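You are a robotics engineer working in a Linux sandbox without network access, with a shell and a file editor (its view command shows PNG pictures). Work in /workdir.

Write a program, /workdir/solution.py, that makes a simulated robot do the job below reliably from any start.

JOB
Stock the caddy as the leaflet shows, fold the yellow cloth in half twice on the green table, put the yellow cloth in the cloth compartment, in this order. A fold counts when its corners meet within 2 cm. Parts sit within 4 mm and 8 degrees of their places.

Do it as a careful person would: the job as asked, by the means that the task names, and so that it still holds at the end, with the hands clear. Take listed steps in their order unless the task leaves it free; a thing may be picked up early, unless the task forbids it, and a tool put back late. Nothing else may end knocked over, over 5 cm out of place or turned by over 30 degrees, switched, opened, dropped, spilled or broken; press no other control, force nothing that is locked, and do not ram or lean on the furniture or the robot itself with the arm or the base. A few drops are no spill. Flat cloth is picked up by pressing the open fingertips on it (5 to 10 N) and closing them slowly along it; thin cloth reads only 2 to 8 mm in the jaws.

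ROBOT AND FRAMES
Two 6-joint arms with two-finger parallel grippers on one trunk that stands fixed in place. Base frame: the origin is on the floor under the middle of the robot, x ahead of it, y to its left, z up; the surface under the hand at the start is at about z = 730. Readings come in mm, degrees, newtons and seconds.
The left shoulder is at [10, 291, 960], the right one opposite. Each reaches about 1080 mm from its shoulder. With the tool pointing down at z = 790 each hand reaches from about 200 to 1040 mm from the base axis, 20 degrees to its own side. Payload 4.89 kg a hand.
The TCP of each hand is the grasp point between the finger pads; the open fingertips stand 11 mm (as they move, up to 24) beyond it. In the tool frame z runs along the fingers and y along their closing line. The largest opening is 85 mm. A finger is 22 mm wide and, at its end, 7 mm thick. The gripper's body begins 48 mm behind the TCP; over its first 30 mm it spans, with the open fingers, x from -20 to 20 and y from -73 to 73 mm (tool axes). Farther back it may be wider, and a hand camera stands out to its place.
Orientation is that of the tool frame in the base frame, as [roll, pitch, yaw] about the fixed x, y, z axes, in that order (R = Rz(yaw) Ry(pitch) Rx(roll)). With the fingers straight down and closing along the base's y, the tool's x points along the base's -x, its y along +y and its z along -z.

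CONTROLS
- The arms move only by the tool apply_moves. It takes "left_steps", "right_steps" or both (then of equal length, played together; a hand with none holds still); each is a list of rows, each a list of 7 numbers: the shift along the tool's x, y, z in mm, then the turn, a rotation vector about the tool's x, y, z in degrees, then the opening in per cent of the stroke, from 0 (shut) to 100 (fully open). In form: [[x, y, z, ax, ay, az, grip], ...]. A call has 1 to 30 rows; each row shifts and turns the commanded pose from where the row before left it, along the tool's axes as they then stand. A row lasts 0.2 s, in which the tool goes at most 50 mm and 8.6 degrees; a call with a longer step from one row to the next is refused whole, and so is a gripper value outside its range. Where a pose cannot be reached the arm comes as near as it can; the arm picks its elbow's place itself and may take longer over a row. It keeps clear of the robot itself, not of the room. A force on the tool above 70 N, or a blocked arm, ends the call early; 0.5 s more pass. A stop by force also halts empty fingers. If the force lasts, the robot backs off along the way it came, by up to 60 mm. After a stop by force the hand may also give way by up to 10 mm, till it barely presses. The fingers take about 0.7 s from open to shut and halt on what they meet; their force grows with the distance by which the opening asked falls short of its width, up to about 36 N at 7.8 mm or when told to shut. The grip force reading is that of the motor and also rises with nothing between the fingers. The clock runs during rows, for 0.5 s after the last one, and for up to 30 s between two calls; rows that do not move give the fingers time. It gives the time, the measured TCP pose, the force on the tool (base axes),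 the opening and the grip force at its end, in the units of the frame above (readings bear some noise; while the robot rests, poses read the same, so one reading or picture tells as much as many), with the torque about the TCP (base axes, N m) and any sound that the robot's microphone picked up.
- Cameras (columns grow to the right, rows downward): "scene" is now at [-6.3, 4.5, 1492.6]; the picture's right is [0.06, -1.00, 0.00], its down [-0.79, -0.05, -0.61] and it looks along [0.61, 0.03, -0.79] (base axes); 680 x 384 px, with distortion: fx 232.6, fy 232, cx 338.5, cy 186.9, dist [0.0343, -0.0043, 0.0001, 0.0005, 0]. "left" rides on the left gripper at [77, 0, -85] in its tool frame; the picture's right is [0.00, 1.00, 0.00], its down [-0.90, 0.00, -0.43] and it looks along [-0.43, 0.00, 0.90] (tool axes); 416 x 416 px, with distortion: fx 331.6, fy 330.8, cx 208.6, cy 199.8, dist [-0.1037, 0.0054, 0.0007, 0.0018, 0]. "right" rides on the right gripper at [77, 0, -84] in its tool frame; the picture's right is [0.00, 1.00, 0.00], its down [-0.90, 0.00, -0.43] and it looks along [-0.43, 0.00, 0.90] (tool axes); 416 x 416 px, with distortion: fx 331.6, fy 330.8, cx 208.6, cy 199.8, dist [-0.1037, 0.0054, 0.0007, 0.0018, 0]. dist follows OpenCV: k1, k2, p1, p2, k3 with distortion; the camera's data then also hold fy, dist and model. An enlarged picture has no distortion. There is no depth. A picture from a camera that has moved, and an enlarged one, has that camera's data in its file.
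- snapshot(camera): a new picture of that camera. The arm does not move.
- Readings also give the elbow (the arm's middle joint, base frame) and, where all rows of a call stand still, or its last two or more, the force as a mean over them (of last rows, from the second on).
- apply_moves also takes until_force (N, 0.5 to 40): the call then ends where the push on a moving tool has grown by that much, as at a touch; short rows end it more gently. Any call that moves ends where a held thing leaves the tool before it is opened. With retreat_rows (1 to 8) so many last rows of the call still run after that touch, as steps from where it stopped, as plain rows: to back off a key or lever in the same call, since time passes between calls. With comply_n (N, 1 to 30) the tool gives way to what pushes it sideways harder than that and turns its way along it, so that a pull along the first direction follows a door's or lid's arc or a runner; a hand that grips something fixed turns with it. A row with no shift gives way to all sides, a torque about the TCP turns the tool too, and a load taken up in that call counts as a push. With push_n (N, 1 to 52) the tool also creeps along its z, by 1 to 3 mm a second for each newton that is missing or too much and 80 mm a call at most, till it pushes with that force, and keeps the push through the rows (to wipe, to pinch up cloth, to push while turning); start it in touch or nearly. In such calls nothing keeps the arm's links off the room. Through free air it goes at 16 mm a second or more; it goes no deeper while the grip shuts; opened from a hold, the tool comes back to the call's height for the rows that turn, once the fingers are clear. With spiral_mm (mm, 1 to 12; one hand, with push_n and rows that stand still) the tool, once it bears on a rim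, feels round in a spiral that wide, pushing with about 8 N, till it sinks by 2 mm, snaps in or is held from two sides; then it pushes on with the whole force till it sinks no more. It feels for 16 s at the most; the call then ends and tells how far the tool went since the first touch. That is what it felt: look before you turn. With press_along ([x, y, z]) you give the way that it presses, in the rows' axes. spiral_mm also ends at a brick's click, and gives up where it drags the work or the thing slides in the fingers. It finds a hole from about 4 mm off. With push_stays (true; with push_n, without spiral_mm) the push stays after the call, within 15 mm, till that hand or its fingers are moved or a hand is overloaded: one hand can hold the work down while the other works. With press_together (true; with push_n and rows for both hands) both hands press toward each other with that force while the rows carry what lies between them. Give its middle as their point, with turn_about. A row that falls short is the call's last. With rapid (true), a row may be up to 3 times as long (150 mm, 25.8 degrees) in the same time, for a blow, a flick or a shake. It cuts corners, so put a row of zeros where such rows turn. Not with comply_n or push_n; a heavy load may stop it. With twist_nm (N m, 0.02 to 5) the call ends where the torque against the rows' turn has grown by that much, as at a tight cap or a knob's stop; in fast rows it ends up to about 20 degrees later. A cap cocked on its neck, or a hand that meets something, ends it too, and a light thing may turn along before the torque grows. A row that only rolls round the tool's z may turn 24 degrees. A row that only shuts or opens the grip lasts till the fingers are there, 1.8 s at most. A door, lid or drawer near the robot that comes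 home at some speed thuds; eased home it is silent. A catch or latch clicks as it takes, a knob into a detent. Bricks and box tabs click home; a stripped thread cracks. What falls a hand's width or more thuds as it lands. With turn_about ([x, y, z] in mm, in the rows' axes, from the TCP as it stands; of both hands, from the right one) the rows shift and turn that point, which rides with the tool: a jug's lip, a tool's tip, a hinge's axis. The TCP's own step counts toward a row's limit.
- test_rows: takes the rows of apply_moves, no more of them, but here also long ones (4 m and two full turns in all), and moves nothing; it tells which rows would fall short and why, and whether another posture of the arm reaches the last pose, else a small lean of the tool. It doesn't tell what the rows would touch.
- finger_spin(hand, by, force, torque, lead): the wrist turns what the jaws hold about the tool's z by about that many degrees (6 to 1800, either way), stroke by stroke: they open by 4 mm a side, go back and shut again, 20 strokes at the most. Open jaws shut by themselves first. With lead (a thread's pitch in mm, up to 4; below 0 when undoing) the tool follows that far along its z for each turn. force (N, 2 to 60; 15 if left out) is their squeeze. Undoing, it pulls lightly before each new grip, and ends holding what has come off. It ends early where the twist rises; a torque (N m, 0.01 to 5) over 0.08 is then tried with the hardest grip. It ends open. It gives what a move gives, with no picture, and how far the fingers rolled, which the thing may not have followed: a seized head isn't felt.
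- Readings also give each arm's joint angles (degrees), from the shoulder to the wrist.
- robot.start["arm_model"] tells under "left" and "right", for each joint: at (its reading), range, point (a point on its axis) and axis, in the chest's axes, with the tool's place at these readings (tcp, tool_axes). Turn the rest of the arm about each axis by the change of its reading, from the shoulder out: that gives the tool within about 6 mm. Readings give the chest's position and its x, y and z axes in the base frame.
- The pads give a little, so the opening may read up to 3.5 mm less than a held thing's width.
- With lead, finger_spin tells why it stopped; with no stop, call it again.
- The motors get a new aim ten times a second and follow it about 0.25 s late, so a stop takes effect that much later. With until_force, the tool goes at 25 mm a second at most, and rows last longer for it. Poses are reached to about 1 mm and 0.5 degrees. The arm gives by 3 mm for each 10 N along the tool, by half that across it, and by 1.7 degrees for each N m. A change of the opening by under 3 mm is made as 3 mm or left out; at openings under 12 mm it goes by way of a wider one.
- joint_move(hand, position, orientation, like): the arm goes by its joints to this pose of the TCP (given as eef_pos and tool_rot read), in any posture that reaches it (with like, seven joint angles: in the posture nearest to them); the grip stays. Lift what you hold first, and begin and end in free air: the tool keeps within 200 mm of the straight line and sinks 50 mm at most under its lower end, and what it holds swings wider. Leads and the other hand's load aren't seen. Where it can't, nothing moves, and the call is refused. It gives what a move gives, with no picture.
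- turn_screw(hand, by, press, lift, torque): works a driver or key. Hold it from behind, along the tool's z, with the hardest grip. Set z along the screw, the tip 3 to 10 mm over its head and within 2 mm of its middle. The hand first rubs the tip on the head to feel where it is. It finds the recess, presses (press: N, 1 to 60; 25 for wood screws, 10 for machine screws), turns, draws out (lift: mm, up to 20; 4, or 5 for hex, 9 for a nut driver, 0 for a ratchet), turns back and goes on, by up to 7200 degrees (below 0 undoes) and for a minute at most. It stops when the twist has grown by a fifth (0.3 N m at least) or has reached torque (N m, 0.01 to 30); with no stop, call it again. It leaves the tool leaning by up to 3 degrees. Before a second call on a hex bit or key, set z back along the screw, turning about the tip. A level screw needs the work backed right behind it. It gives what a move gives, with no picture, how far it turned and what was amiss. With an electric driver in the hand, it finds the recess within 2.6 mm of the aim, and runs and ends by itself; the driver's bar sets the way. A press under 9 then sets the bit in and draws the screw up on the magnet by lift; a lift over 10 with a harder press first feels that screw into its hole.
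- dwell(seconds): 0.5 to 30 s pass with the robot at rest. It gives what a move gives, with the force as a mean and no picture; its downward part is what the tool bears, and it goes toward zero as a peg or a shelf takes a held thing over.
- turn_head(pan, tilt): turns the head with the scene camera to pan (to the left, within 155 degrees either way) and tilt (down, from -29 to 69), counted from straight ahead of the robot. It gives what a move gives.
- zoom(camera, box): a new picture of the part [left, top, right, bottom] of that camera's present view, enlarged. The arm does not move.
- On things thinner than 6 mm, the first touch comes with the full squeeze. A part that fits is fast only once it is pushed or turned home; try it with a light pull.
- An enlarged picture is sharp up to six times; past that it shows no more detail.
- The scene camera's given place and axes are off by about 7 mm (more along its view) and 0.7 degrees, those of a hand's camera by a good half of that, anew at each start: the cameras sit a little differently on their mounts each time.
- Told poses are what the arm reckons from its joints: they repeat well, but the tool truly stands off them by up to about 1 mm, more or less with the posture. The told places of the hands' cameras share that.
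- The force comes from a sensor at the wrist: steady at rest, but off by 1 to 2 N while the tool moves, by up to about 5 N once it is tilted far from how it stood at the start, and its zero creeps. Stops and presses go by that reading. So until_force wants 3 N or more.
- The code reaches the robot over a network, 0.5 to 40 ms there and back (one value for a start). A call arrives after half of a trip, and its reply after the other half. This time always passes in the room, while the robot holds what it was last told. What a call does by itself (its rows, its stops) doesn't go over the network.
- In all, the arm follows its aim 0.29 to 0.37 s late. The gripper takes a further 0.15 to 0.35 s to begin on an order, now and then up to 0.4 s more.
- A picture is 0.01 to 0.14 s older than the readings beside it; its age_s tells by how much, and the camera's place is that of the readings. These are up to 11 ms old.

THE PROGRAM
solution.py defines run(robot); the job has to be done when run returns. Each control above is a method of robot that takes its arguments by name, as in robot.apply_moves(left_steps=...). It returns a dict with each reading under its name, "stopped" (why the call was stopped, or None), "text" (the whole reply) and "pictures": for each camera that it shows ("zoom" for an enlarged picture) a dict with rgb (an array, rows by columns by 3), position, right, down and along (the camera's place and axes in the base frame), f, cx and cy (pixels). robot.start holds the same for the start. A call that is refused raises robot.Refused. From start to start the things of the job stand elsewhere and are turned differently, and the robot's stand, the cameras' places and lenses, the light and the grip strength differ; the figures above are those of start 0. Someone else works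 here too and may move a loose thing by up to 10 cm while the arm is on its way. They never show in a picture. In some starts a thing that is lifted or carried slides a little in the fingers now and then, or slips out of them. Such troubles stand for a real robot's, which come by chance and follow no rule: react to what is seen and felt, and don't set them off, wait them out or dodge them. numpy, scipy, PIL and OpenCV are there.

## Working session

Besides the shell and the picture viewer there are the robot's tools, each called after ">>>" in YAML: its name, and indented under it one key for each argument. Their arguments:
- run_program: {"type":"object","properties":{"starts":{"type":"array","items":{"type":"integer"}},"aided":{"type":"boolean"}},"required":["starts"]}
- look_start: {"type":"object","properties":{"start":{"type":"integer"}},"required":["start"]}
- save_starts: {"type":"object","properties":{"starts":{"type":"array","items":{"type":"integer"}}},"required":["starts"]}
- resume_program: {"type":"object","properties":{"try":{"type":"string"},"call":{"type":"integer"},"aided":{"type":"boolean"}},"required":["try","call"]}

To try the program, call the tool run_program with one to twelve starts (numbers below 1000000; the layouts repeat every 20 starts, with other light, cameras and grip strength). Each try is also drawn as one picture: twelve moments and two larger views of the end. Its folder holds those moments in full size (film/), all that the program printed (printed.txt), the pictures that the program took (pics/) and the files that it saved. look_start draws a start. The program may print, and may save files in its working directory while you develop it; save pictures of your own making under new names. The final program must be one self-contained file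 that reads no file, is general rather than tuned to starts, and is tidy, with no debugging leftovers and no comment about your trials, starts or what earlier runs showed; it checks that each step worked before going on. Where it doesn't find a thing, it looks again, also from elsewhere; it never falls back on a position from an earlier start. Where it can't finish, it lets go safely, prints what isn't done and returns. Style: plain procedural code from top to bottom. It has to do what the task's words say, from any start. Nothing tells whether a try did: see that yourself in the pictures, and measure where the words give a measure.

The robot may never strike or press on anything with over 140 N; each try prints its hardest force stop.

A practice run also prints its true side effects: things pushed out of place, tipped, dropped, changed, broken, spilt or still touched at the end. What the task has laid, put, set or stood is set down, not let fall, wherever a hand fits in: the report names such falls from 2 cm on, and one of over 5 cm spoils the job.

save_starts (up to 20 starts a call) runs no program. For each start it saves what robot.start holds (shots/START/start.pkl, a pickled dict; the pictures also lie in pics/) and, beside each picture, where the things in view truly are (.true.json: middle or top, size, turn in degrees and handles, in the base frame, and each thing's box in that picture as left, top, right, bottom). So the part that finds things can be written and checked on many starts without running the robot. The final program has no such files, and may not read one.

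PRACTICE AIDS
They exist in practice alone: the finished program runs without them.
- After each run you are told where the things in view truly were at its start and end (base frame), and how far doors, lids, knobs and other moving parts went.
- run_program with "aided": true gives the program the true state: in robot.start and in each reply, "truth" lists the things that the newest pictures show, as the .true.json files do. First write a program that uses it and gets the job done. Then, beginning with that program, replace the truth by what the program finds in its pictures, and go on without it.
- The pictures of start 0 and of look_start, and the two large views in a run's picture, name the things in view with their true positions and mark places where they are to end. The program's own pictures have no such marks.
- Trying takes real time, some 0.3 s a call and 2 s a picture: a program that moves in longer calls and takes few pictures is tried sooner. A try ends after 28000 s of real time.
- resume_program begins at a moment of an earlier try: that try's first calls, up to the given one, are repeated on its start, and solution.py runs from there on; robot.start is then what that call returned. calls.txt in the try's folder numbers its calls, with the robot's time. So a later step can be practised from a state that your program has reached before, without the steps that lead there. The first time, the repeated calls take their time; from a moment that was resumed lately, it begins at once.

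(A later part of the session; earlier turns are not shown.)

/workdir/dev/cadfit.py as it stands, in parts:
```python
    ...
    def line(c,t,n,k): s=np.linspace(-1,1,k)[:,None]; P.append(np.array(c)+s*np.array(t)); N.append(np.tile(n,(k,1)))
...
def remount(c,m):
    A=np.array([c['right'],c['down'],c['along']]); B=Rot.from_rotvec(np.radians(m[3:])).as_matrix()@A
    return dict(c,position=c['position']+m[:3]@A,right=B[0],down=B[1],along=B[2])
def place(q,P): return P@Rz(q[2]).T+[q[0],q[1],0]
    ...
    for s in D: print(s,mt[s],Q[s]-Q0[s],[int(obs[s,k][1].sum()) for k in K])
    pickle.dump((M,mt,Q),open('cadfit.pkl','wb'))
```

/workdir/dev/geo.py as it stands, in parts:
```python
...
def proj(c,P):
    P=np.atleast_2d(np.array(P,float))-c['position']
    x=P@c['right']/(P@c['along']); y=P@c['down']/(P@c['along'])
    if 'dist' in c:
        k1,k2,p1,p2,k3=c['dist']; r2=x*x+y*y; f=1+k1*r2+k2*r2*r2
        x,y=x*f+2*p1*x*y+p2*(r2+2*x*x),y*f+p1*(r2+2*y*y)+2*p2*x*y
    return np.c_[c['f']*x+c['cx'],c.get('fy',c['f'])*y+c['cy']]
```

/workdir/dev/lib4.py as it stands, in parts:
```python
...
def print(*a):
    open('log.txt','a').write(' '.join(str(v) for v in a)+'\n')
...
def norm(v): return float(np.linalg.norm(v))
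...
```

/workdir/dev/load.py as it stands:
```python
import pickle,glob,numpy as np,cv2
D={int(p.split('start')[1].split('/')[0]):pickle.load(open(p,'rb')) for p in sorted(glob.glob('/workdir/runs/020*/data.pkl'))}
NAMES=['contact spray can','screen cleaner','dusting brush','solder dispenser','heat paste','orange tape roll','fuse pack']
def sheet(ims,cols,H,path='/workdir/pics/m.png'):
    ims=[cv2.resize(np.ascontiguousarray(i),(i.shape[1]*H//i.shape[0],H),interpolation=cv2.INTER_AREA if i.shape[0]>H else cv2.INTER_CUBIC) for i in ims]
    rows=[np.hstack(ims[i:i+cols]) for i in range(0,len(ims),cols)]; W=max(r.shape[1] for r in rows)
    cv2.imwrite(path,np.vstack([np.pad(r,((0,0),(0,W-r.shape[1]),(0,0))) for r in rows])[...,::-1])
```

View /workdir/pics/m.png

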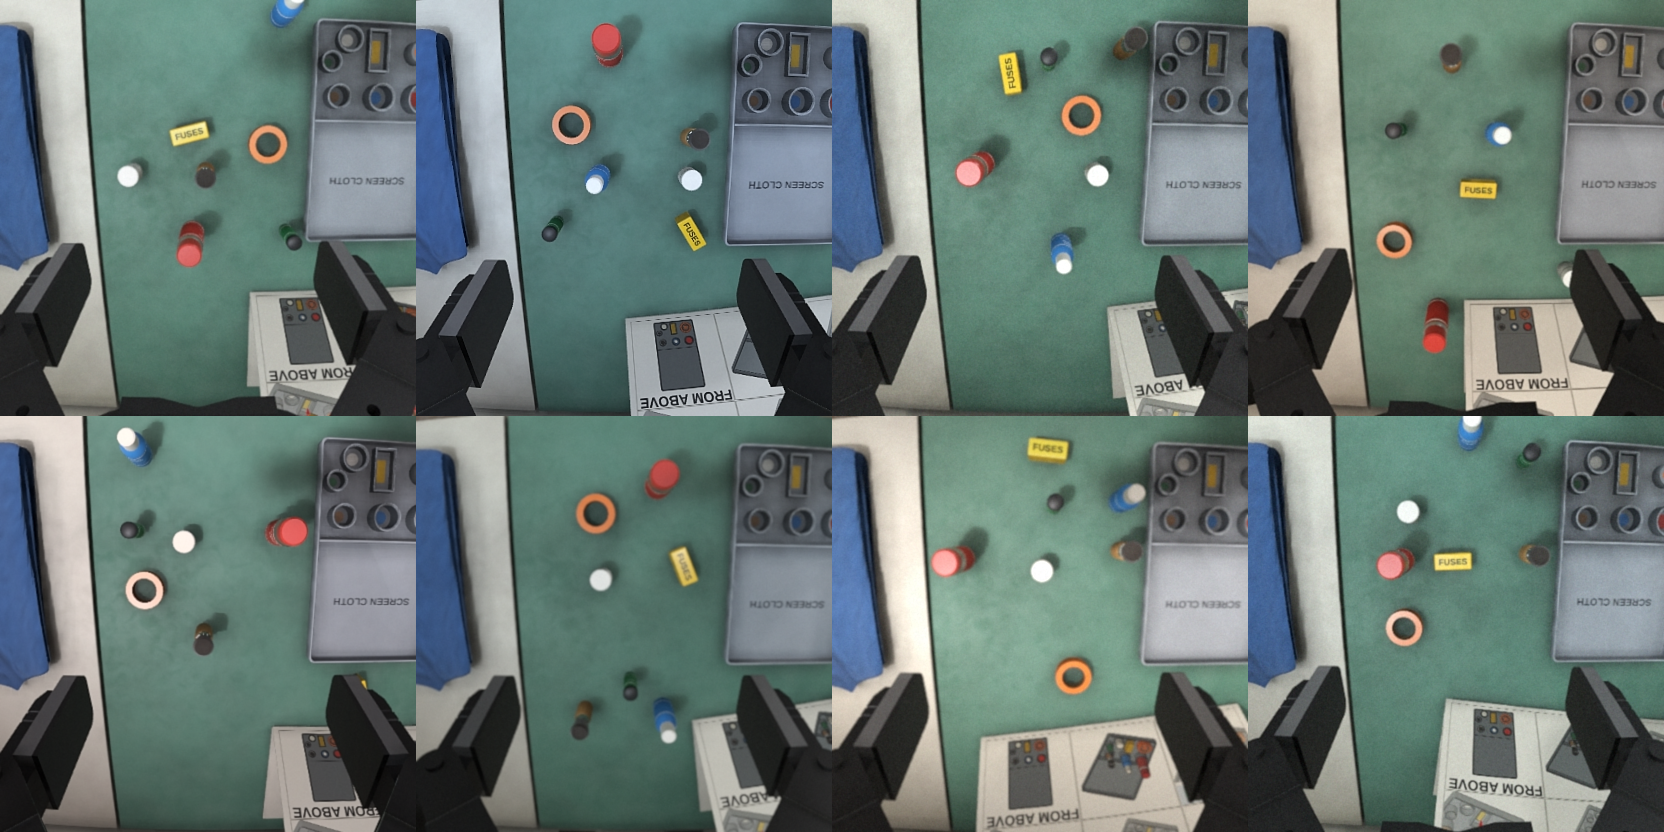

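View /workdir/pics/m2.png

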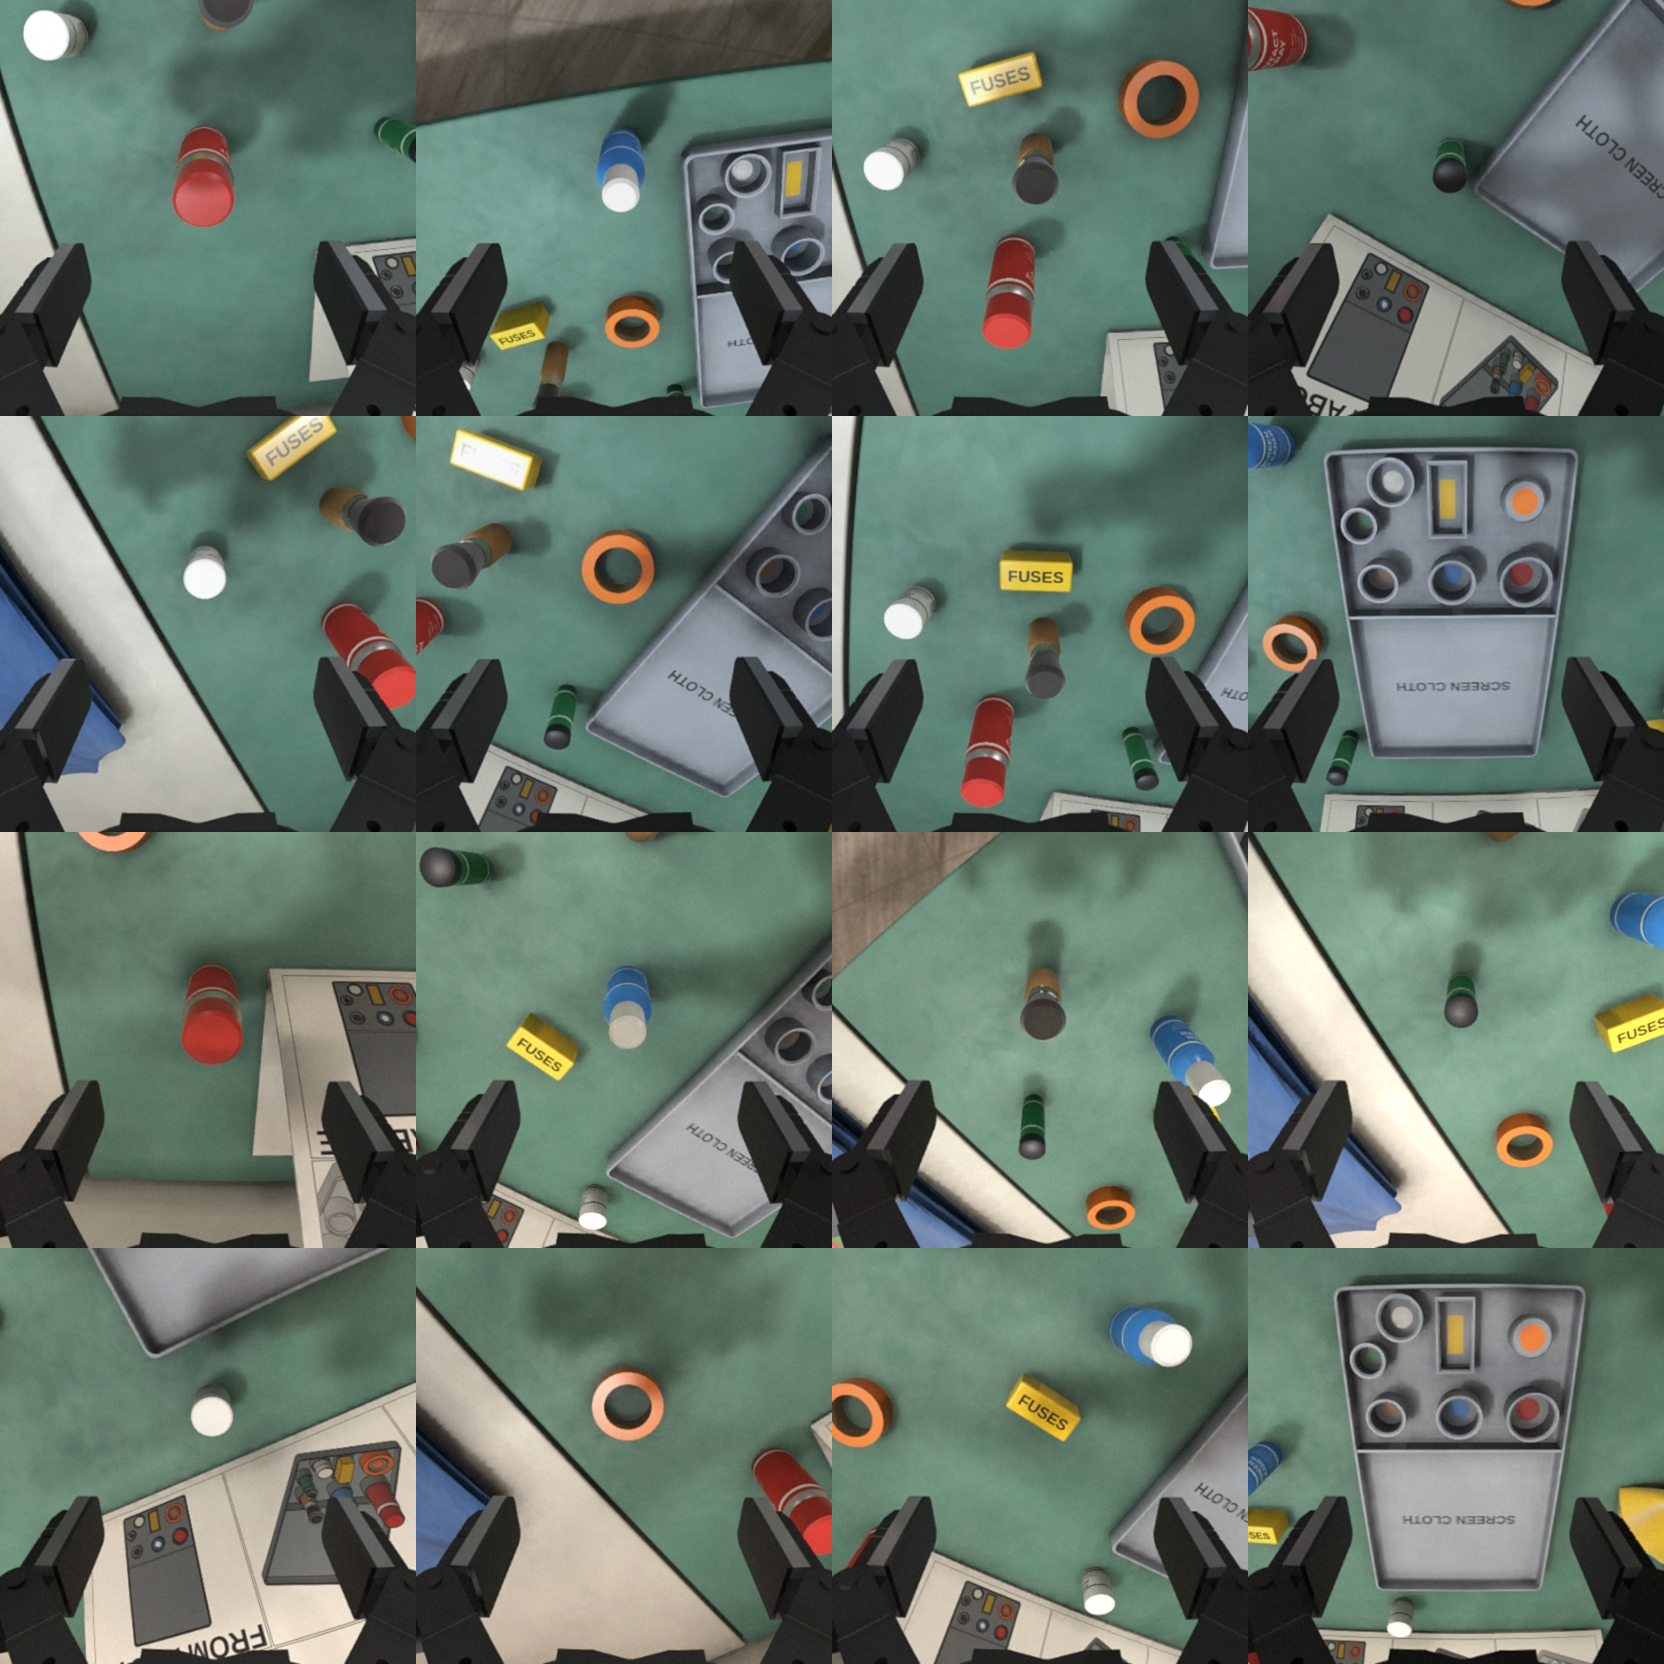

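View /workdir/pics/m3.png

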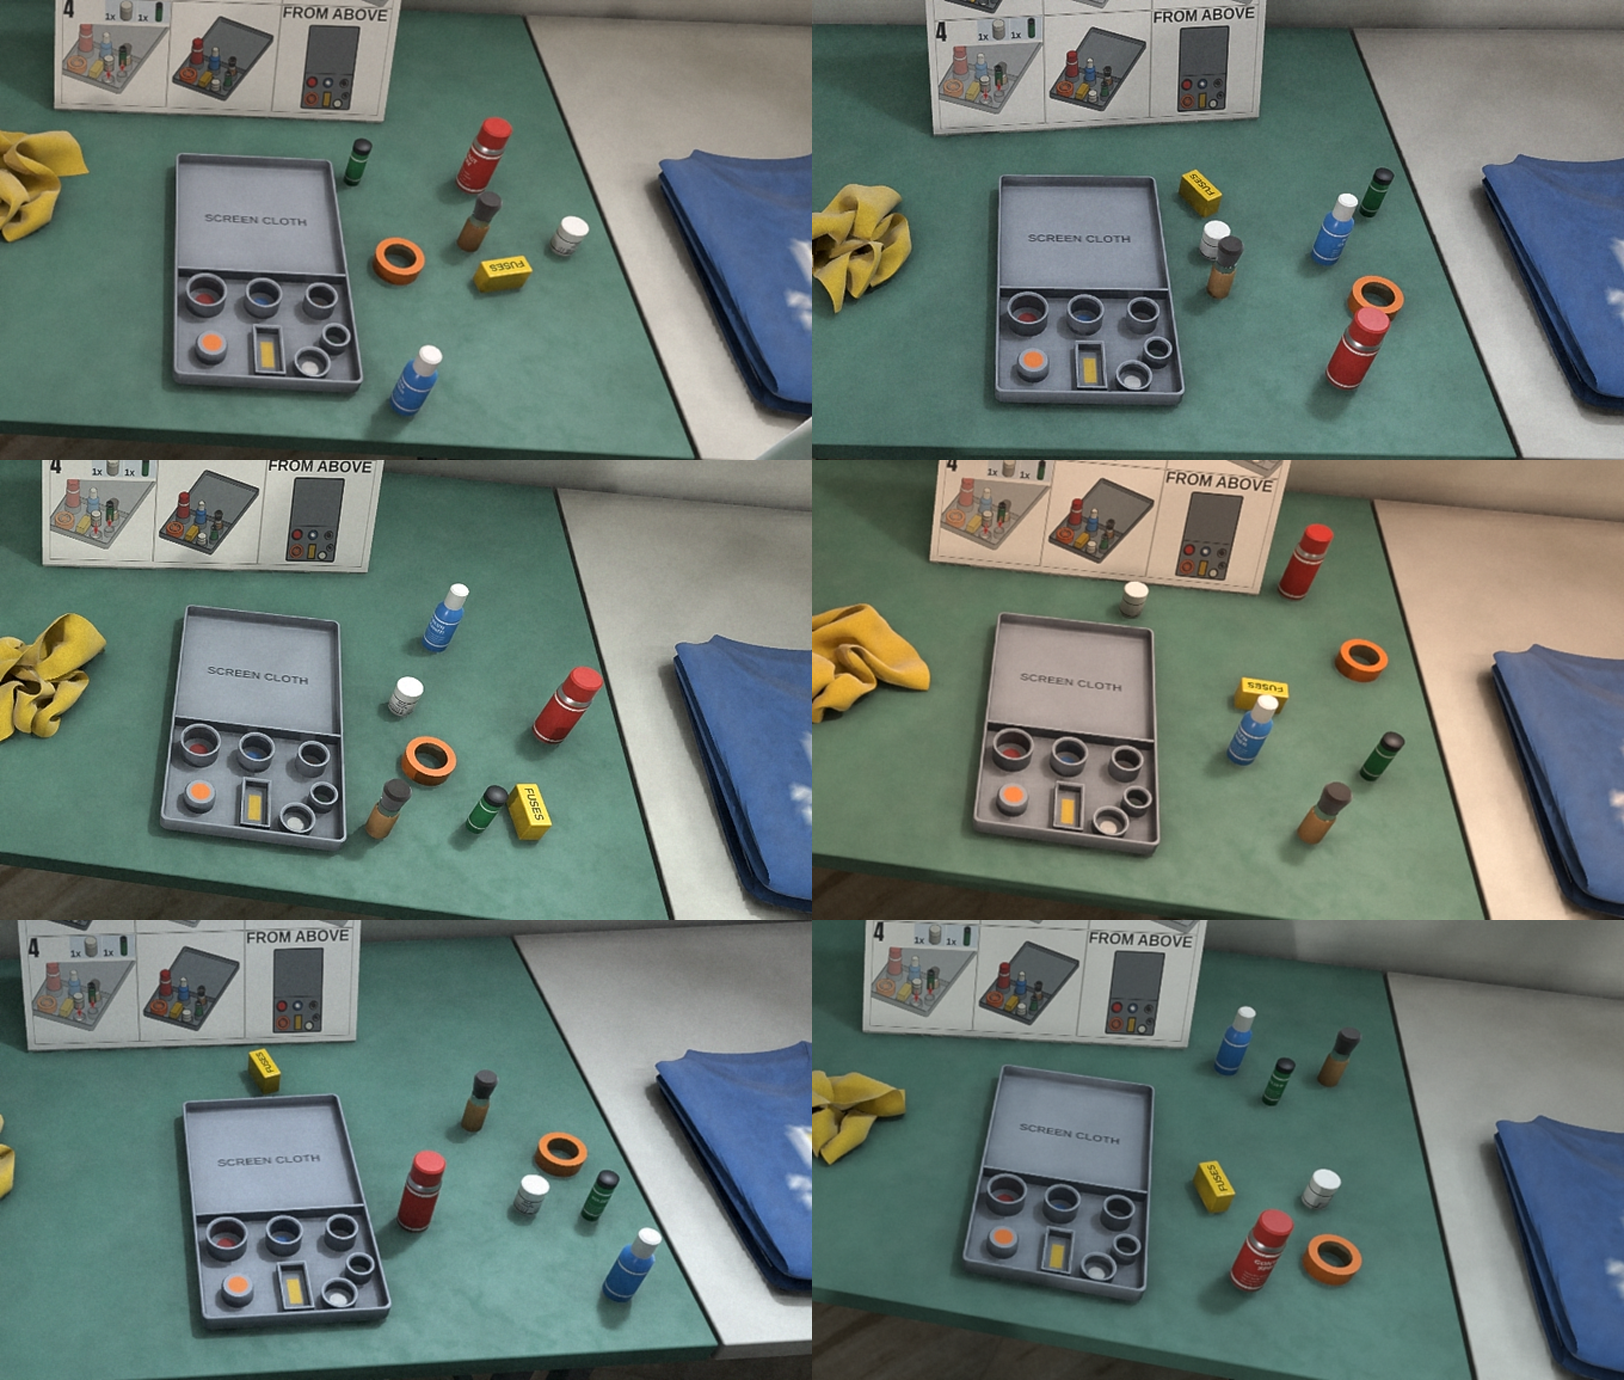

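```bash
cd /workdir/dev; cat > prof.py <<'E'
from load import *; from geo import proj; from cadfit import remount
M,mt,Q=pickle.load(open('cadfit.pkl','rb'))
out=[]
for n in NAMES:
    best=[]
    for s in D:
        T,P=D[s]
        if n not in T: continue
        c0=np.array(T[n]['centre']); 
        for k,c in P.items():
            if k in('start','scene','zparts','zleaf'): continue
            c=remount(c,mt[s]); v=c0-c['position']; u=proj(c,[c0-[0,0,T[n]['size'][2]/2],c0+[0,0,T[n]['size'][2]/2]])
            if v@c['along']<50 or u.min()<25 or u.max()>385: continue
            if (u[:,1]>215).any() and (abs(u[:,0]-208)>70).any(): continue
            best.append((np.hypot(*v[:2])/np.linalg.norm(v)**2,s,k))
    row=[]
    for _,s,k in sorted(best,reverse=True)[:2]:
        T,P=D[s]; c=remount(P[k],mt[s]); c0=np.array([*T[n]['centre'][:2],730]); v=c0-c['position']; t=np.array([-v[1],v[0],0]); t/=np.linalg.norm(t)
        X,Z=np.meshgrid(np.arange(-34,34,.3),np.arange(125,-25,-.3)); u=proj(c,c0+X.reshape(-1,1)*t+Z.reshape(-1,1)*[0,0,1]).reshape(*X.shape,2).astype(np.float32)
        im=cv2.remap(c['rgb'],u[...,0],u[...,1],cv2.INTER_CUBIC)
        for z in range(0,101,10): y=int((125-z)/.3); cv2.line(im,(0,y),(25,y),(255,255,0),1); cv2.putText(im,str(z),(0,y-2),0,.4,(255,255,0))
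        for x in range(-30,31,5): cv2.line(im,(int((x+34)/.3),0),(int((x+34)/.3),12 if x%10 else 22),(255,255,0),1)
        row.append(im)
    out.append(np.vstack(row))
sheet(out,7,1000)
E
python3 prof.py
```

```text
(no output)
```

View /workdir/pics/m.png

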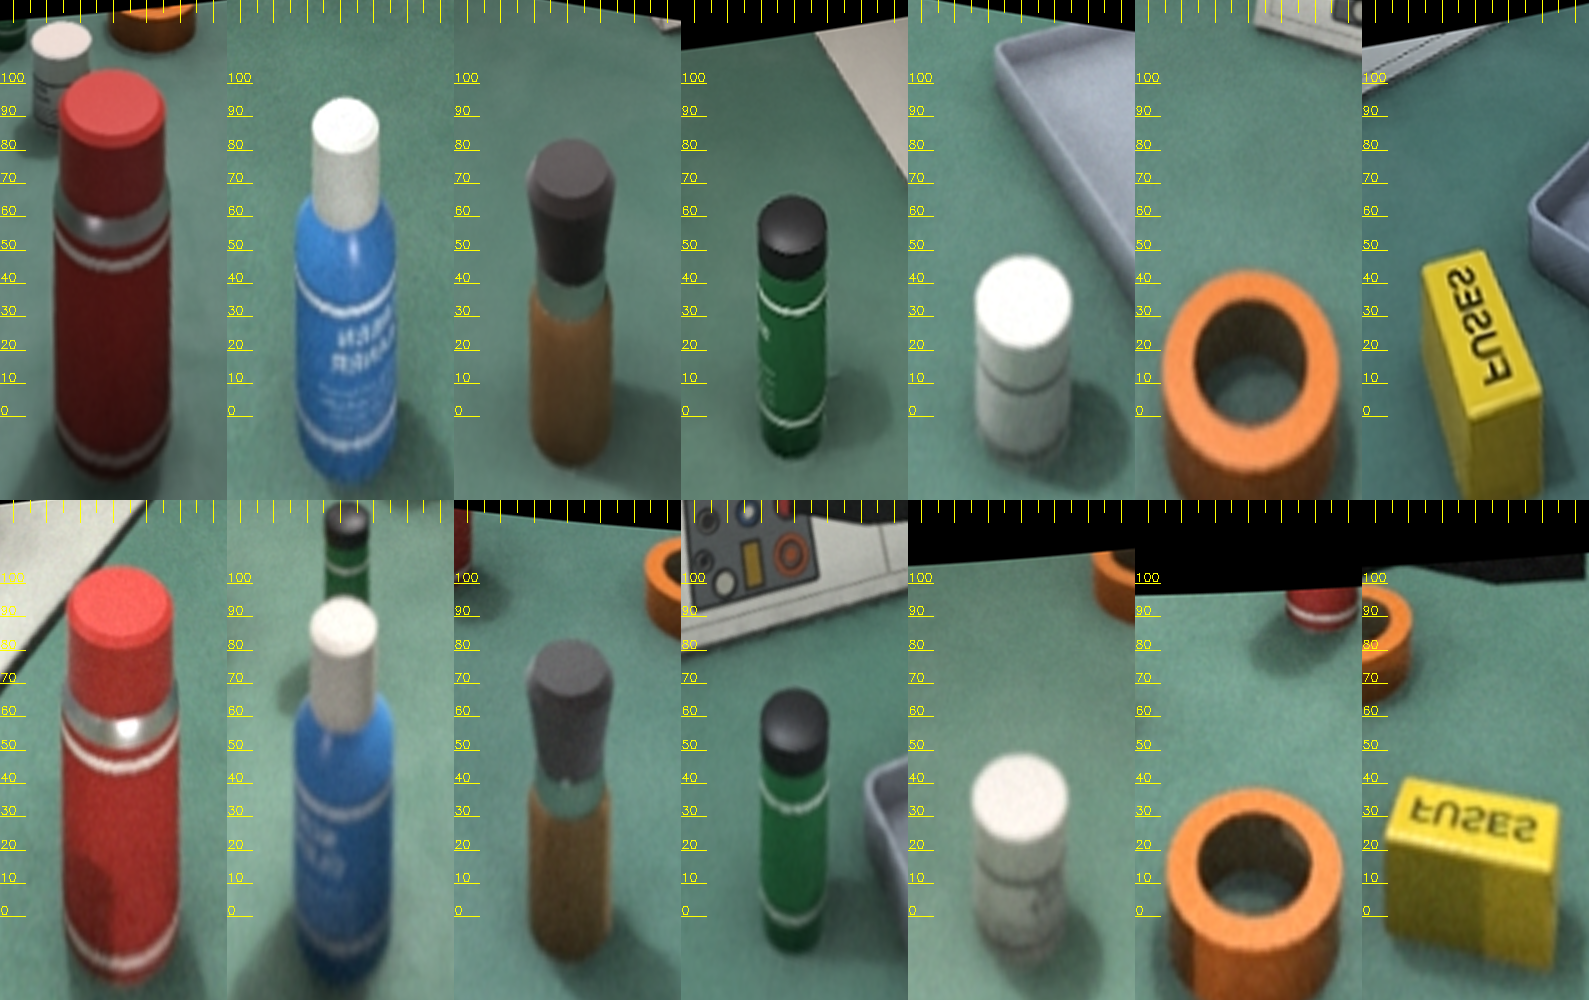

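```bash
mkdir -p /workdir/src; cd /workdir/src; cat > a_head.py <<'E'
"""Stock the caddy, fold the yellow cloth in half twice and lay it in the cloth compartment.

Lengths are in mm and angles in degrees. A pose is a position and a rotation matrix in the base frame.
"""
import cv2
import numpy as np
from scipy.ndimage import map_coordinates
from scipy.optimize import least_squares
from scipy.spatial.transform import Rotation

TABLE = 730.0
UP = np.array([0.0, 0.0, 1.0])
HANDS = ('left', 'right')
SIDE = {'left': 1, 'right': -1}
CAMERA = np.array([77.0, 0.0, -85.0])

# The parts, in the leaflet's order. shape: convex pieces from the foot up, each a colour and (height, radius) pairs.
# place: the holder's middle and the height of its rim, in the caddy's frame. hold: the fingertips' height on the part.
PARTS = {
    'dusting brush': dict(
        shape=[('brown', [(0, 12.4), (38, 12.4), (41, 10.5)]), (None, [(41, 10), (50, 10)]),
               ('dark', [(50, 10), (72, 13.3), (76, 10)])],
        place=(-54.1, -59.5, 28), hold=25, width=26),
    'screen cleaner': dict(
        shape=[('blue', [(0, 15), (54, 15), (62, 13), (68, 9)]), ('white', [(67, 10), (89, 10), (90, 9)])],
        place=(-54.1, 0.2, 28), hold=36, width=30),
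    'contact spray can': dict(
        shape=[('red', [(0, 17.5), (66, 17.5)]), (None, [(66, 17.5), (74, 15.5)]),
               ('red', [(74, 15.8), (94, 15.8), (96, 14.3)])],
        place=(-54.1, 59.9, 28), hold=46, width=35),
    'fuse pack': dict(
        shape=[('yellow', [(0, 1), (30, 1)])],
        place=(-116.7, -2.8, 18), hold=15, width=22),
    'tape roll': dict(
        shape=[('orange', [(0, 26), (19, 26)])],
        place=(-116.0, 55.0, 26), hold=6, width=52),
    'heat paste': dict(
        shape=[('white', [(0, 14), (38, 14)])],
        place=(-130.8, -44.6, 20), hold=18, width=28),
    'solder dispenser': dict(
        shape=[('green', [(0, 10), (52, 10)]), ('dark', [(52, 10.5), (60, 10.5), (62, 7)])],
        place=(-100.0, -70.2, 24), hold=34, width=21),
}
FUSE_HALF = (25.0, 11.0)

S = {}  # the robot, its last readings and what is known of the table


# ---------------------------------------------------------------- geometry

def norm(v):
    return float(np.linalg.norm(v))


def unit(v):
    return np.asarray(v, float) / (norm(v) + 1e-12)


def heading(v):
    return float(np.degrees(np.arctan2(v[1], v[0])))


def way(angle):
    return np.array([np.cos(np.radians(angle)), np.sin(np.radians(angle))])


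def wrap(angle, period=360):
    return (angle + period / 2) % period - period / 2


def flat(xy, z=0.0):
    return np.array([xy[0], xy[1], z], float)


def turn(vector):
    return Rotation.from_rotvec(np.radians(vector)).as_matrix()


def spin(angle):
    return turn([0, 0, angle])


def down(yaw=0.0, lean=0.0):
    """Fingers down with the camera behind them; yaw and lean turn and tip them ahead."""
    return spin(yaw) @ np.diag([-1.0, 1.0, -1.0]) @ turn([0, -lean, 0])


def tipped(direction, angle):
    """The rotation that leans downward fingers toward a level direction."""
    d = unit(direction)
    return turn(angle * np.array([d[1], -d[0], 0]))


def grid(half, step):
    """Level shifts on a square grid."""
    ticks = np.arange(-half, half + step / 2, step)
    return np.array([(x, y, 0.0) for x in ticks for y in ticks])

E
cat > c_see.py <<'E'

# ---------------------------------------------------------------- pictures

def project(pic, points):
    rays = np.asarray(points, float) - pic['position']
    depth = np.maximum(rays @ pic['along'], 1.0)
    x, y = rays @ pic['right'] / depth, rays @ pic['down'] / depth
    if pic.get('dist') is not None:
        k1, k2, p1, p2 = pic['dist'][:4]
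        r2 = np.minimum(x * x + y * y, 3.0)
        radial = 1 + k1 * r2 + k2 * r2 * r2
        x, y = x * radial + 2 * p1 * x * y + p2 * (r2 + 2 * x * x), y * radial + p1 * (r2 + 2 * y * y) + 2 * p2 * x * y
    return np.stack([pic['f'] * x + pic['cx'], pic.get('fy', pic['f']) * y + pic['cy']], -1)


def sample(image, pixels, outside=0.0):
    return map_coordinates(image, [pixels[..., 1], pixels[..., 0]], order=1, cval=outside)


def remounted(pic, error):
    """The picture with its camera shifted and turned by the error of its mount."""
    axes = np.array([pic['right'], pic['down'], pic['along']])
    right, downward, along = turn(error[3:]) @ axes
    return dict(pic, position=pic['position'] + error[:3] @ axes, right=right, down=downward, along=along)


def tones(pic):
    """Greenness, warmth and lightness of each pixel; the last two are counted from the table's."""
    if 'tones' not in pic:
        r, g, b = np.log(cv2.GaussianBlur(pic['rgb'].astype(np.float32), (0, 0), 0.8) + 8).transpose(2, 0, 1)
        green, warm, light = g - (r + b) / 2, r - b, (r + g + b) / 3
        table = (green > 0.13) & (green < 0.42) & (g > r + 0.08) & (g > b - 0.05)
        if table.mean() > 0.01:
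            warm, light = warm - np.median(warm[table]), light - np.median(light[table])
        else:
            warm, light = warm + 0.25, light - np.median(light)
        pic['tones'] = green, warm, light
    return pic['tones']


def pieces(name):
    """Colour and corner points of each convex piece of a part, in the part's frame."""
    if name == 'fuse pack':
        ring = np.array([(x, y) for x in (-1, 1) for y in (-1, 1)]) * FUSE_HALF
    else:
        ring = np.array([way(a) for a in range(0, 360, 8)])
    return [(colour, np.vstack([np.c_[ring * r, np.full(len(ring), z)] for z, r in profile]))
            for colour, profile in PARTS[name]['shape']]


def silhouette(pic, name, pose, count=48):
    """Points on a part's visible outlines (part's frame), their normals in the picture, and their pieces' numbers."""
    foot, axes = pose
    solids = pieces(name)
    nearest_first = np.argsort([norm(foot + axes @ corners.mean(0) - pic['position']) * 0 -
                                corners[:, 2].mean() * (axes[:, 2] @ (pic['position'] - foot - 30 * axes[:, 2]))
                                for _, corners in solids])
    points, normals, numbers, nearer = [], [], [], []
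    for number in nearest_first:
        corners = solids[number][1]
        pixels = project(pic, foot + corners @ axes.T).astype(np.float32)
        hull = cv2.convexHull(pixels, returnPoints=False)[:, 0]
        edges = np.roll(pixels[hull], -1, 0) - pixels[hull]
        ends = np.r_[0, np.cumsum(np.hypot(*edges.T) + 1e-6)]
        for s in (np.arange(count) + 0.5) / count * ends[-1]:
            i = np.searchsorted(ends, s) - 1
            share = (s - ends[i]) / (ends[i + 1] - ends[i])
            pixel = tuple(map(float, pixels[hull[i]] + share * edges[i]))
            if all(cv2.pointPolygonTest(other, pixel, True) < -0.5 for other in nearer):
                points.append(corners[hull[i]] * (1 - share) + corners[hull[(i + 1) % len(hull)]] * share)
                normals.append(unit([edges[i, 1], -edges[i, 0]]))
                numbers.append(number)
        nearer.append(pixels[hull])
    return np.array(points), np.array(normals), np.array(numbers)


def trace(pic, pixels, normals, span, ridge=0.0):
    """The clearest edge, or bright ridge of this half width, within a span along each normal, and its strength."""
    if 'soft' not in pic:
        pic['soft'] = np.sqrt(cv2.GaussianBlur(pic['rgb'].astype(np.float32), (0, 0), 0.7) + 8).transpose(2, 0, 1)
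    steps = np.arange(-span, span + 0.1, 0.25)

    def read(offset):
        where = pixels[:, None] + (steps + offset)[:, None] * normals[:, None]
        return np.array([sample(channel, where, np.nan) for channel in pic['soft']])

    if ridge:
        middle, before, after = (np.log(read(offset).mean(0)) for offset in (0, -ridge, ridge))
        strength = 28 * np.minimum(middle - before, middle - after) + 6 * (2 * middle - before - after)
    else:
        strength = np.linalg.norm(read(1.0) - read(-1.0), axis=0)
    strength = np.nan_to_num(strength)
    best = (strength * (1 - 0.3 * (steps / span) ** 2)).argmax(1)
    peak = strength[np.arange(len(best)), best] * ((best > 0) & (best < len(steps) - 1))
    return pixels + steps[best, None] * normals, peak

E
cat > ../dev/fitprof.py <<'E'
from load import *
exec(open('../src/a_head.py').read()); exec(open('../src/c_see.py').read())
M,mt,Q=pickle.load(open('cadfit.pkl','rb'))
np.set_printoptions(suppress=True,precision=2,linewidth=200)
stats={}
for n in NAMES:
    nm='tape roll' if 'tape' in n else n; views=[]
    for s in D:
        T,P=D[s]
        if n not in T: continue
        pose=(flat(T[n]['centre'],730),spin(T[n]['yaw']+90))
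        for k,c in P.items():
            if k in('start','scene','zparts','zleaf'): continue
            c=remounted(c,mt[s]); c0=pose[0]; u=project(c,[c0,c0+[0,0,T[n]['size'][2]]])
            if (c0-c['position'])@c['along']<50 or u.min()<30 or u.max()>375 or k=='high': continue
            if (u[:,1]>205).any() and (abs(u[:,0]-208)>60).any(): continue
            views.append((s,c,pose))
    ss=sorted({v[0] for v in views}); shape=[(c,[list(p) for p in pr]) for c,pr in PARTS[nm]['shape']]; k=len(shape)
    x=np.zeros(3*k+2*len(ss))
    def pts(x,s,pose,P,num):
        P=P.copy(); g=x[:3*k].reshape(k,3)[num]; lo=np.array([pr[0][0] for c,pr in shape])[num]; hi=np.array([pr[-1][0] for c,pr in shape])[num]; f=(P[:,2]-lo)/(hi-lo)
        if 'fuse' in n: P[:,:2]+=np.sign(P[:,:2])*g[:,:1]
        else: P[:,:2]*=1+g[:,:1]/np.hypot(P[:,0],P[:,1])[:,None]
        P[:,2]+=g[:,1]*(1-f)+g[:,2]*f; i=ss.index(s)
        return pose[0]+flat(x[3*k+2*i:])+P@pose[1].T
    for span in(5,3,2):
        obs=[]
        for s,c,pose in views:
            P,N,num=silhouette(c,nm,pose); u,st=trace(c,project(c,pts(x,s,pose,P,num)),N,span); ok=st>.6; obs.append((s,c,pose,P[ok],N[ok],num[ok],u[ok]))
        r=least_squares(lambda x:np.concatenate([((project(c,pts(x,s,pose,P,num))-u)*N).sum(1) for s,c,pose,P,N,num,u in obs]+[x*.3]),x,loss='soft_l1',f_scale=.4,max_nfev=10); x=r.x
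    print(n,len(views),'dr,dlo,dhi',x[:3*k].reshape(k,3).tolist().__repr__() if 0 else x[:3*k],'res',np.median(abs(r.fun)).round(2)); print('   xy',x[3*k:].reshape(-1,2).T)
    for s,c,pose,P,N,num,u in obs:
        W=pts(x,s,pose,P,num); sol=pieces(nm)
        for j,(col,cor) in enumerate(sol):
            if col is None: continue
            m=pose[0]+pose[1]@cor.mean(0); px=project(c,m+(W[num==j]-m)*.8)
            stats.setdefault((n[:8],col),[]).append(np.array([sample(t,px) for t in tones(c)]).T)
for k,v in stats.items(): v=np.vstack(v); print(k,*[np.percentile(v[:,i],[3,15,50,85,97]) for i in range(3)])
for nm,off in(('table',(-170,-110,730)),('table',(0,-115,730)),('caddy',(66,0,736)),('caddy',(-85,30,736))):
    v=[]
    for s in D:
        for k in('cad1','zparts'):
            c=D[s][1][k]; px=project(c,flat(Q[s])+off+grid(10,5)); v.append(np.array([sample(t,px) for t in tones(c)]).T)
    v=np.vstack(v); print(nm,*[np.percentile(v[:,i],[3,15,50,85,97]) for i in range(3)])
E
cd ../dev; time python3 fitprof.py
```

```text
contact spray can 18 dr,dlo,dhi [-0.02  6.5  -0.    0.39 -6.27  1.11 -0.06 -1.1  -0.89] res 0.29
   xy [[ 0.55  0.14  1.71  0.72 -0.6   1.43  0.67 -0.56 -0.38  1.58 -0.14]
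 [ 0.05  0.02  1.19 -0.55  0.27 -0.04  0.1   0.23 -0.42  0.06  0.69]]
screen cleaner 19 dr,dlo,dhi [-0.04  7.16 -0.21  0.04 -1.97 -1.59] res 0.25
   xy [[ 0.4  -0.34  0.8   0.62 -0.8   1.82  1.27 -0.68 -0.52  1.13 -0.77]
 [ 0.69 -0.09  0.95 -0.79  0.19 -0.1  -0.25  0.9  -0.96  0.11  0.93]]
dusting brush 19 dr,dlo,dhi [-0.06  0.22 -4.78 -0.2  -3.14  0.01 -0.29 -1.29 -1.52] res 0.32
   xy [[ 0.59  0.37  0.49  0.29 -0.03  1.32  1.38 -0.41  0.04  0.94  0.11]
 [ 0.31  0.19  0.48 -0.51  0.36 -0.39  0.38  0.38 -0.67  0.57  0.8 ]]
solder dispenser 24 dr,dlo,dhi [-0.41  0.36  0.19 -0.18 -1.43 -0.99] res 0.28
   xy [[ 0.47  0.48  0.5   0.91 -0.58  1.36  0.87  0.25 -0.17  1.69 -0.44]
 [ 0.79  0.92  0.9  -0.53  0.4  -0.79 -0.16 -0.22 -0.92  0.86  0.68]]
heat paste 28 dr,dlo,dhi [-0.    0.99 -1.23] res 0.26
   xy [[ 0.57  0.18  0.65  1.07 -0.31  1.92  1.06 -0.07  0.15  1.4  -0.54]
 [ 0.74 -0.12  1.03 -0.91  0.53  0.37 -0.37  0.38 -1.07  0.13  0.17]]
orange tape roll 31 dr,dlo,dhi [-0.02 -0.96 -0.63] res 0.23
   xy [[ 1.03 -0.08  0.63  1.49 -0.57  1.4   1.5   0.44  0.12  1.11  0.14]
 [ 0.07 -0.19  1.06 -1.15 -0.08 -0.64  0.06 -0.3  -0.72  0.52  0.35]]
fuse pack 23 dr,dlo,dhi [-0.41 -0.24 -1.3 ] res 0.25
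   xy [[ 0.56 -0.22  0.54  0.96 -0.02  1.47  0.83  0.34  0.05  0.8   0.08]
 [ 1.31  0.08  0.81 -0.93 -0.16 -0.12  0.42 -0.27 -1.13  0.72  0.92]]
('contact ', 'red') [-0.45 -0.42 -0.34 -0.22  0.01] [0.35 0.68 1.08 1.26 1.34] [-0.98 -0.7  -0.41  0.09  0.44]
('screen c', 'blue') [0.   0.03 0.09 0.12 0.15] [-0.89 -0.84 -0.71 -0.32  0.18] [-0.8  -0.53 -0.28  0.03  0.45]
('screen c', 'white') [-0.    0.    0.01  0.04  0.05] [0.13 0.17 0.21 0.24 0.26] [-0.15  0.07  0.44  0.69  0.78]
('dusting ', 'brown') [0.02 0.05 0.08 0.1  0.12] [0.24 0.47 0.73 0.81 0.85] [-0.89 -0.75 -0.49 -0.23 -0.03]
('dusting ', 'dark') [-0.03 -0.02 -0.    0.02  0.04] [0.15 0.19 0.23 0.26 0.31] [-0.95 -0.76 -0.58 -0.38 -0.22]
('solder d', 'green') [0.21 0.29 0.39 0.53 0.58] [-0.15 -0.09 -0.    0.06  0.1 ] [-1.04 -0.91 -0.69 -0.47 -0.27]
('solder d', 'dark') [-0.03 -0.01  0.01  0.08  0.14] [0.05 0.1  0.13 0.16 0.2 ] [-1.32 -1.07 -0.78 -0.51 -0.36]
('heat pas', 'white') [-0.    0.    0.01  0.06  0.08] [0.12 0.15 0.2  0.22 0.25] [-0.34 -0.1   0.64  0.77  0.82]
('orange t', 'orange') [-0.08 -0.06 -0.01  0.06  0.09] [0.44 0.77 1.13 1.33 1.49] [-0.9  -0.22  0.18  0.45  0.63]
('fuse pac', 'yellow') [0.01 0.16 0.39 0.5  0.57] [0.21 0.59 1.24 1.53 1.68] [-0.72 -0.48  0.14  0.51  0.65]
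table [0.15 0.17 0.18 0.2  0.21] [-0.02 -0.02 -0.    0.01  0.02] [-0.49 -0.03  0.1   0.17  0.21]
table [0.02 0.14 0.17 0.19 0.2 ] [-0.01 -0.    0.01  0.03  0.17] [-0.8  -0.34 -0.02  0.08  0.13]
caddy [-0.03 -0.01 -0.01  0.01  0.01] [0.08 0.09 0.1  0.11 0.11] [0.13 0.27 0.38 0.43 0.47]
caddy [-0.02 -0.01 -0.    0.01  0.02] [0.05 0.07 0.09 0.1  0.12] [-0.53 -0.07  0.23  0.32  0.38]
real	0m11.999s
user	0m18.457s
sys	0m0.599s
```

```bash
cd /workdir/dev; cat > peg.py <<'E'
from load import *
exec(open('../src/a_head.py').read()); exec(open('../src/c_see.py').read())
M,mt,Q=pickle.load(open('cadfit.pkl','rb'))
np.set_printoptions(suppress=True,precision=2,linewidth=200)
a=np.array([flat(way(t)) for t in range(0,360,10)])
for r0 in(9.8,14.4):
    x=np.array([-116,55,756,r0])
    for span in(5,3,2):
        obs=[]
        for s in D:
            for k in('cad0','cad1','cad2'):
                c=remounted(D[s][1][k],mt[s]); W=lambda x,s=s:flat(Q[s])+(x[:3]+x[3]*a)@spin(Q[s][2]).T; u=project(c,W(x)); N=u-u.mean(0); N/=np.linalg.norm(N,axis=1)[:,None]
                u,st=trace(c,u,N,span if r0<10 else 2.5); obs.append((c,W,u[st>.5],N[st>.5],st>.5))
        r=least_squares(lambda x:np.concatenate([((project(c,W(x)[ok])-u)*N).sum(1) for c,W,u,N,ok in obs]),x,loss='soft_l1',f_scale=.3); x=r.x
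    print(x,np.median(abs(r.fun)))
print(M)
for s in D: print(s,Q[s]-[*D[s][0]['grey caddy']['centre'][:2],0])
E
python3 peg.py; ls ../runs/020_start20/ ../runs/020_start20/pics | head -40; cat ../runs/020_start20/calls.txt | head -50
```

```text
[-116.94   55.03  753.37    9.59] 0.23814325088937682
[-116.98   55.1   752.5    14.55] 0.23971345511292114
[ -54.1    59.92   20.1   757.43  -54.14    0.24   17.72  757.92  -54.07  -59.46   15.21  757.73  -99.95  -70.2    12.54  753.78 -130.75  -44.6    16.5   749.69 -116.72   -2.8    27.54   13.76
  747.56  -21.53  752.2   153.14   91.24  751.11]
20 [ 0.43 -0.29 -0.29]
21 [ 0.08 -0.23  0.07]
22 [0.52 0.92 0.26]
23 [ 0.87 -0.9   0.08]
24 [-0.45 -0.19  0.13]
25 [ 1.74 -0.39  0.11]
26 [ 0.62 -0.46 -0.01]
28 [-0.12 -0.58 -0.12]
29 [-0.39 -1.51 -0.05]
37 [1.01 0.   0.01]
38 [-0.28  0.07 -0.03]
../runs/020_start20/:
calls.txt
data.pkl
film
film.png
pics
printed.txt
solution.py

../runs/020_start20/pics:
000_left.json
000_left.png
000_right.json
000_right.png
000_scene.json
000_scene.png
002_scene.json
002_scene.png
003_zoom.json
003_zoom.png
004_zoom.json
004_zoom.png
006_right.json
006_right.png
009_right.json
009_right.png
011_right.json
011_right.png
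014_right.json
014_right.png
018_right.json
018_right.png
020_right.json
020_right.png
022_right.json
022_right.png
025_right.json
025_right.png
027_right.json
027_right.png
1 2.7 s apply_moves
2 2.7 s snapshot
3 2.7 s zoom
4 2.8 s zoom
5 5.4 s apply_moves
6 5.4 s snapshot
7 8.7 s apply_moves
8 8.7 s snapshot
9 12.0 s apply_moves
10 12.0 s snapshot
11 15.7 s apply_moves
12 15.7 s snapshot
13 19.0 s apply_moves
14 21.9 s apply_moves
15 21.9 s snapshot
16 24.6 s apply_moves
17 24.6 s snapshot
18 26.9 s apply_moves
19 26.9 s snapshot
20 29.0 s apply_moves
21 29.0 s snapshot
22 31.7 s apply_moves
23 31.7 s snapshot
24 34.4 s apply_moves
25 34.4 s snapshot
26 36.1 s apply_moves
27 36.1 s snapshot
```

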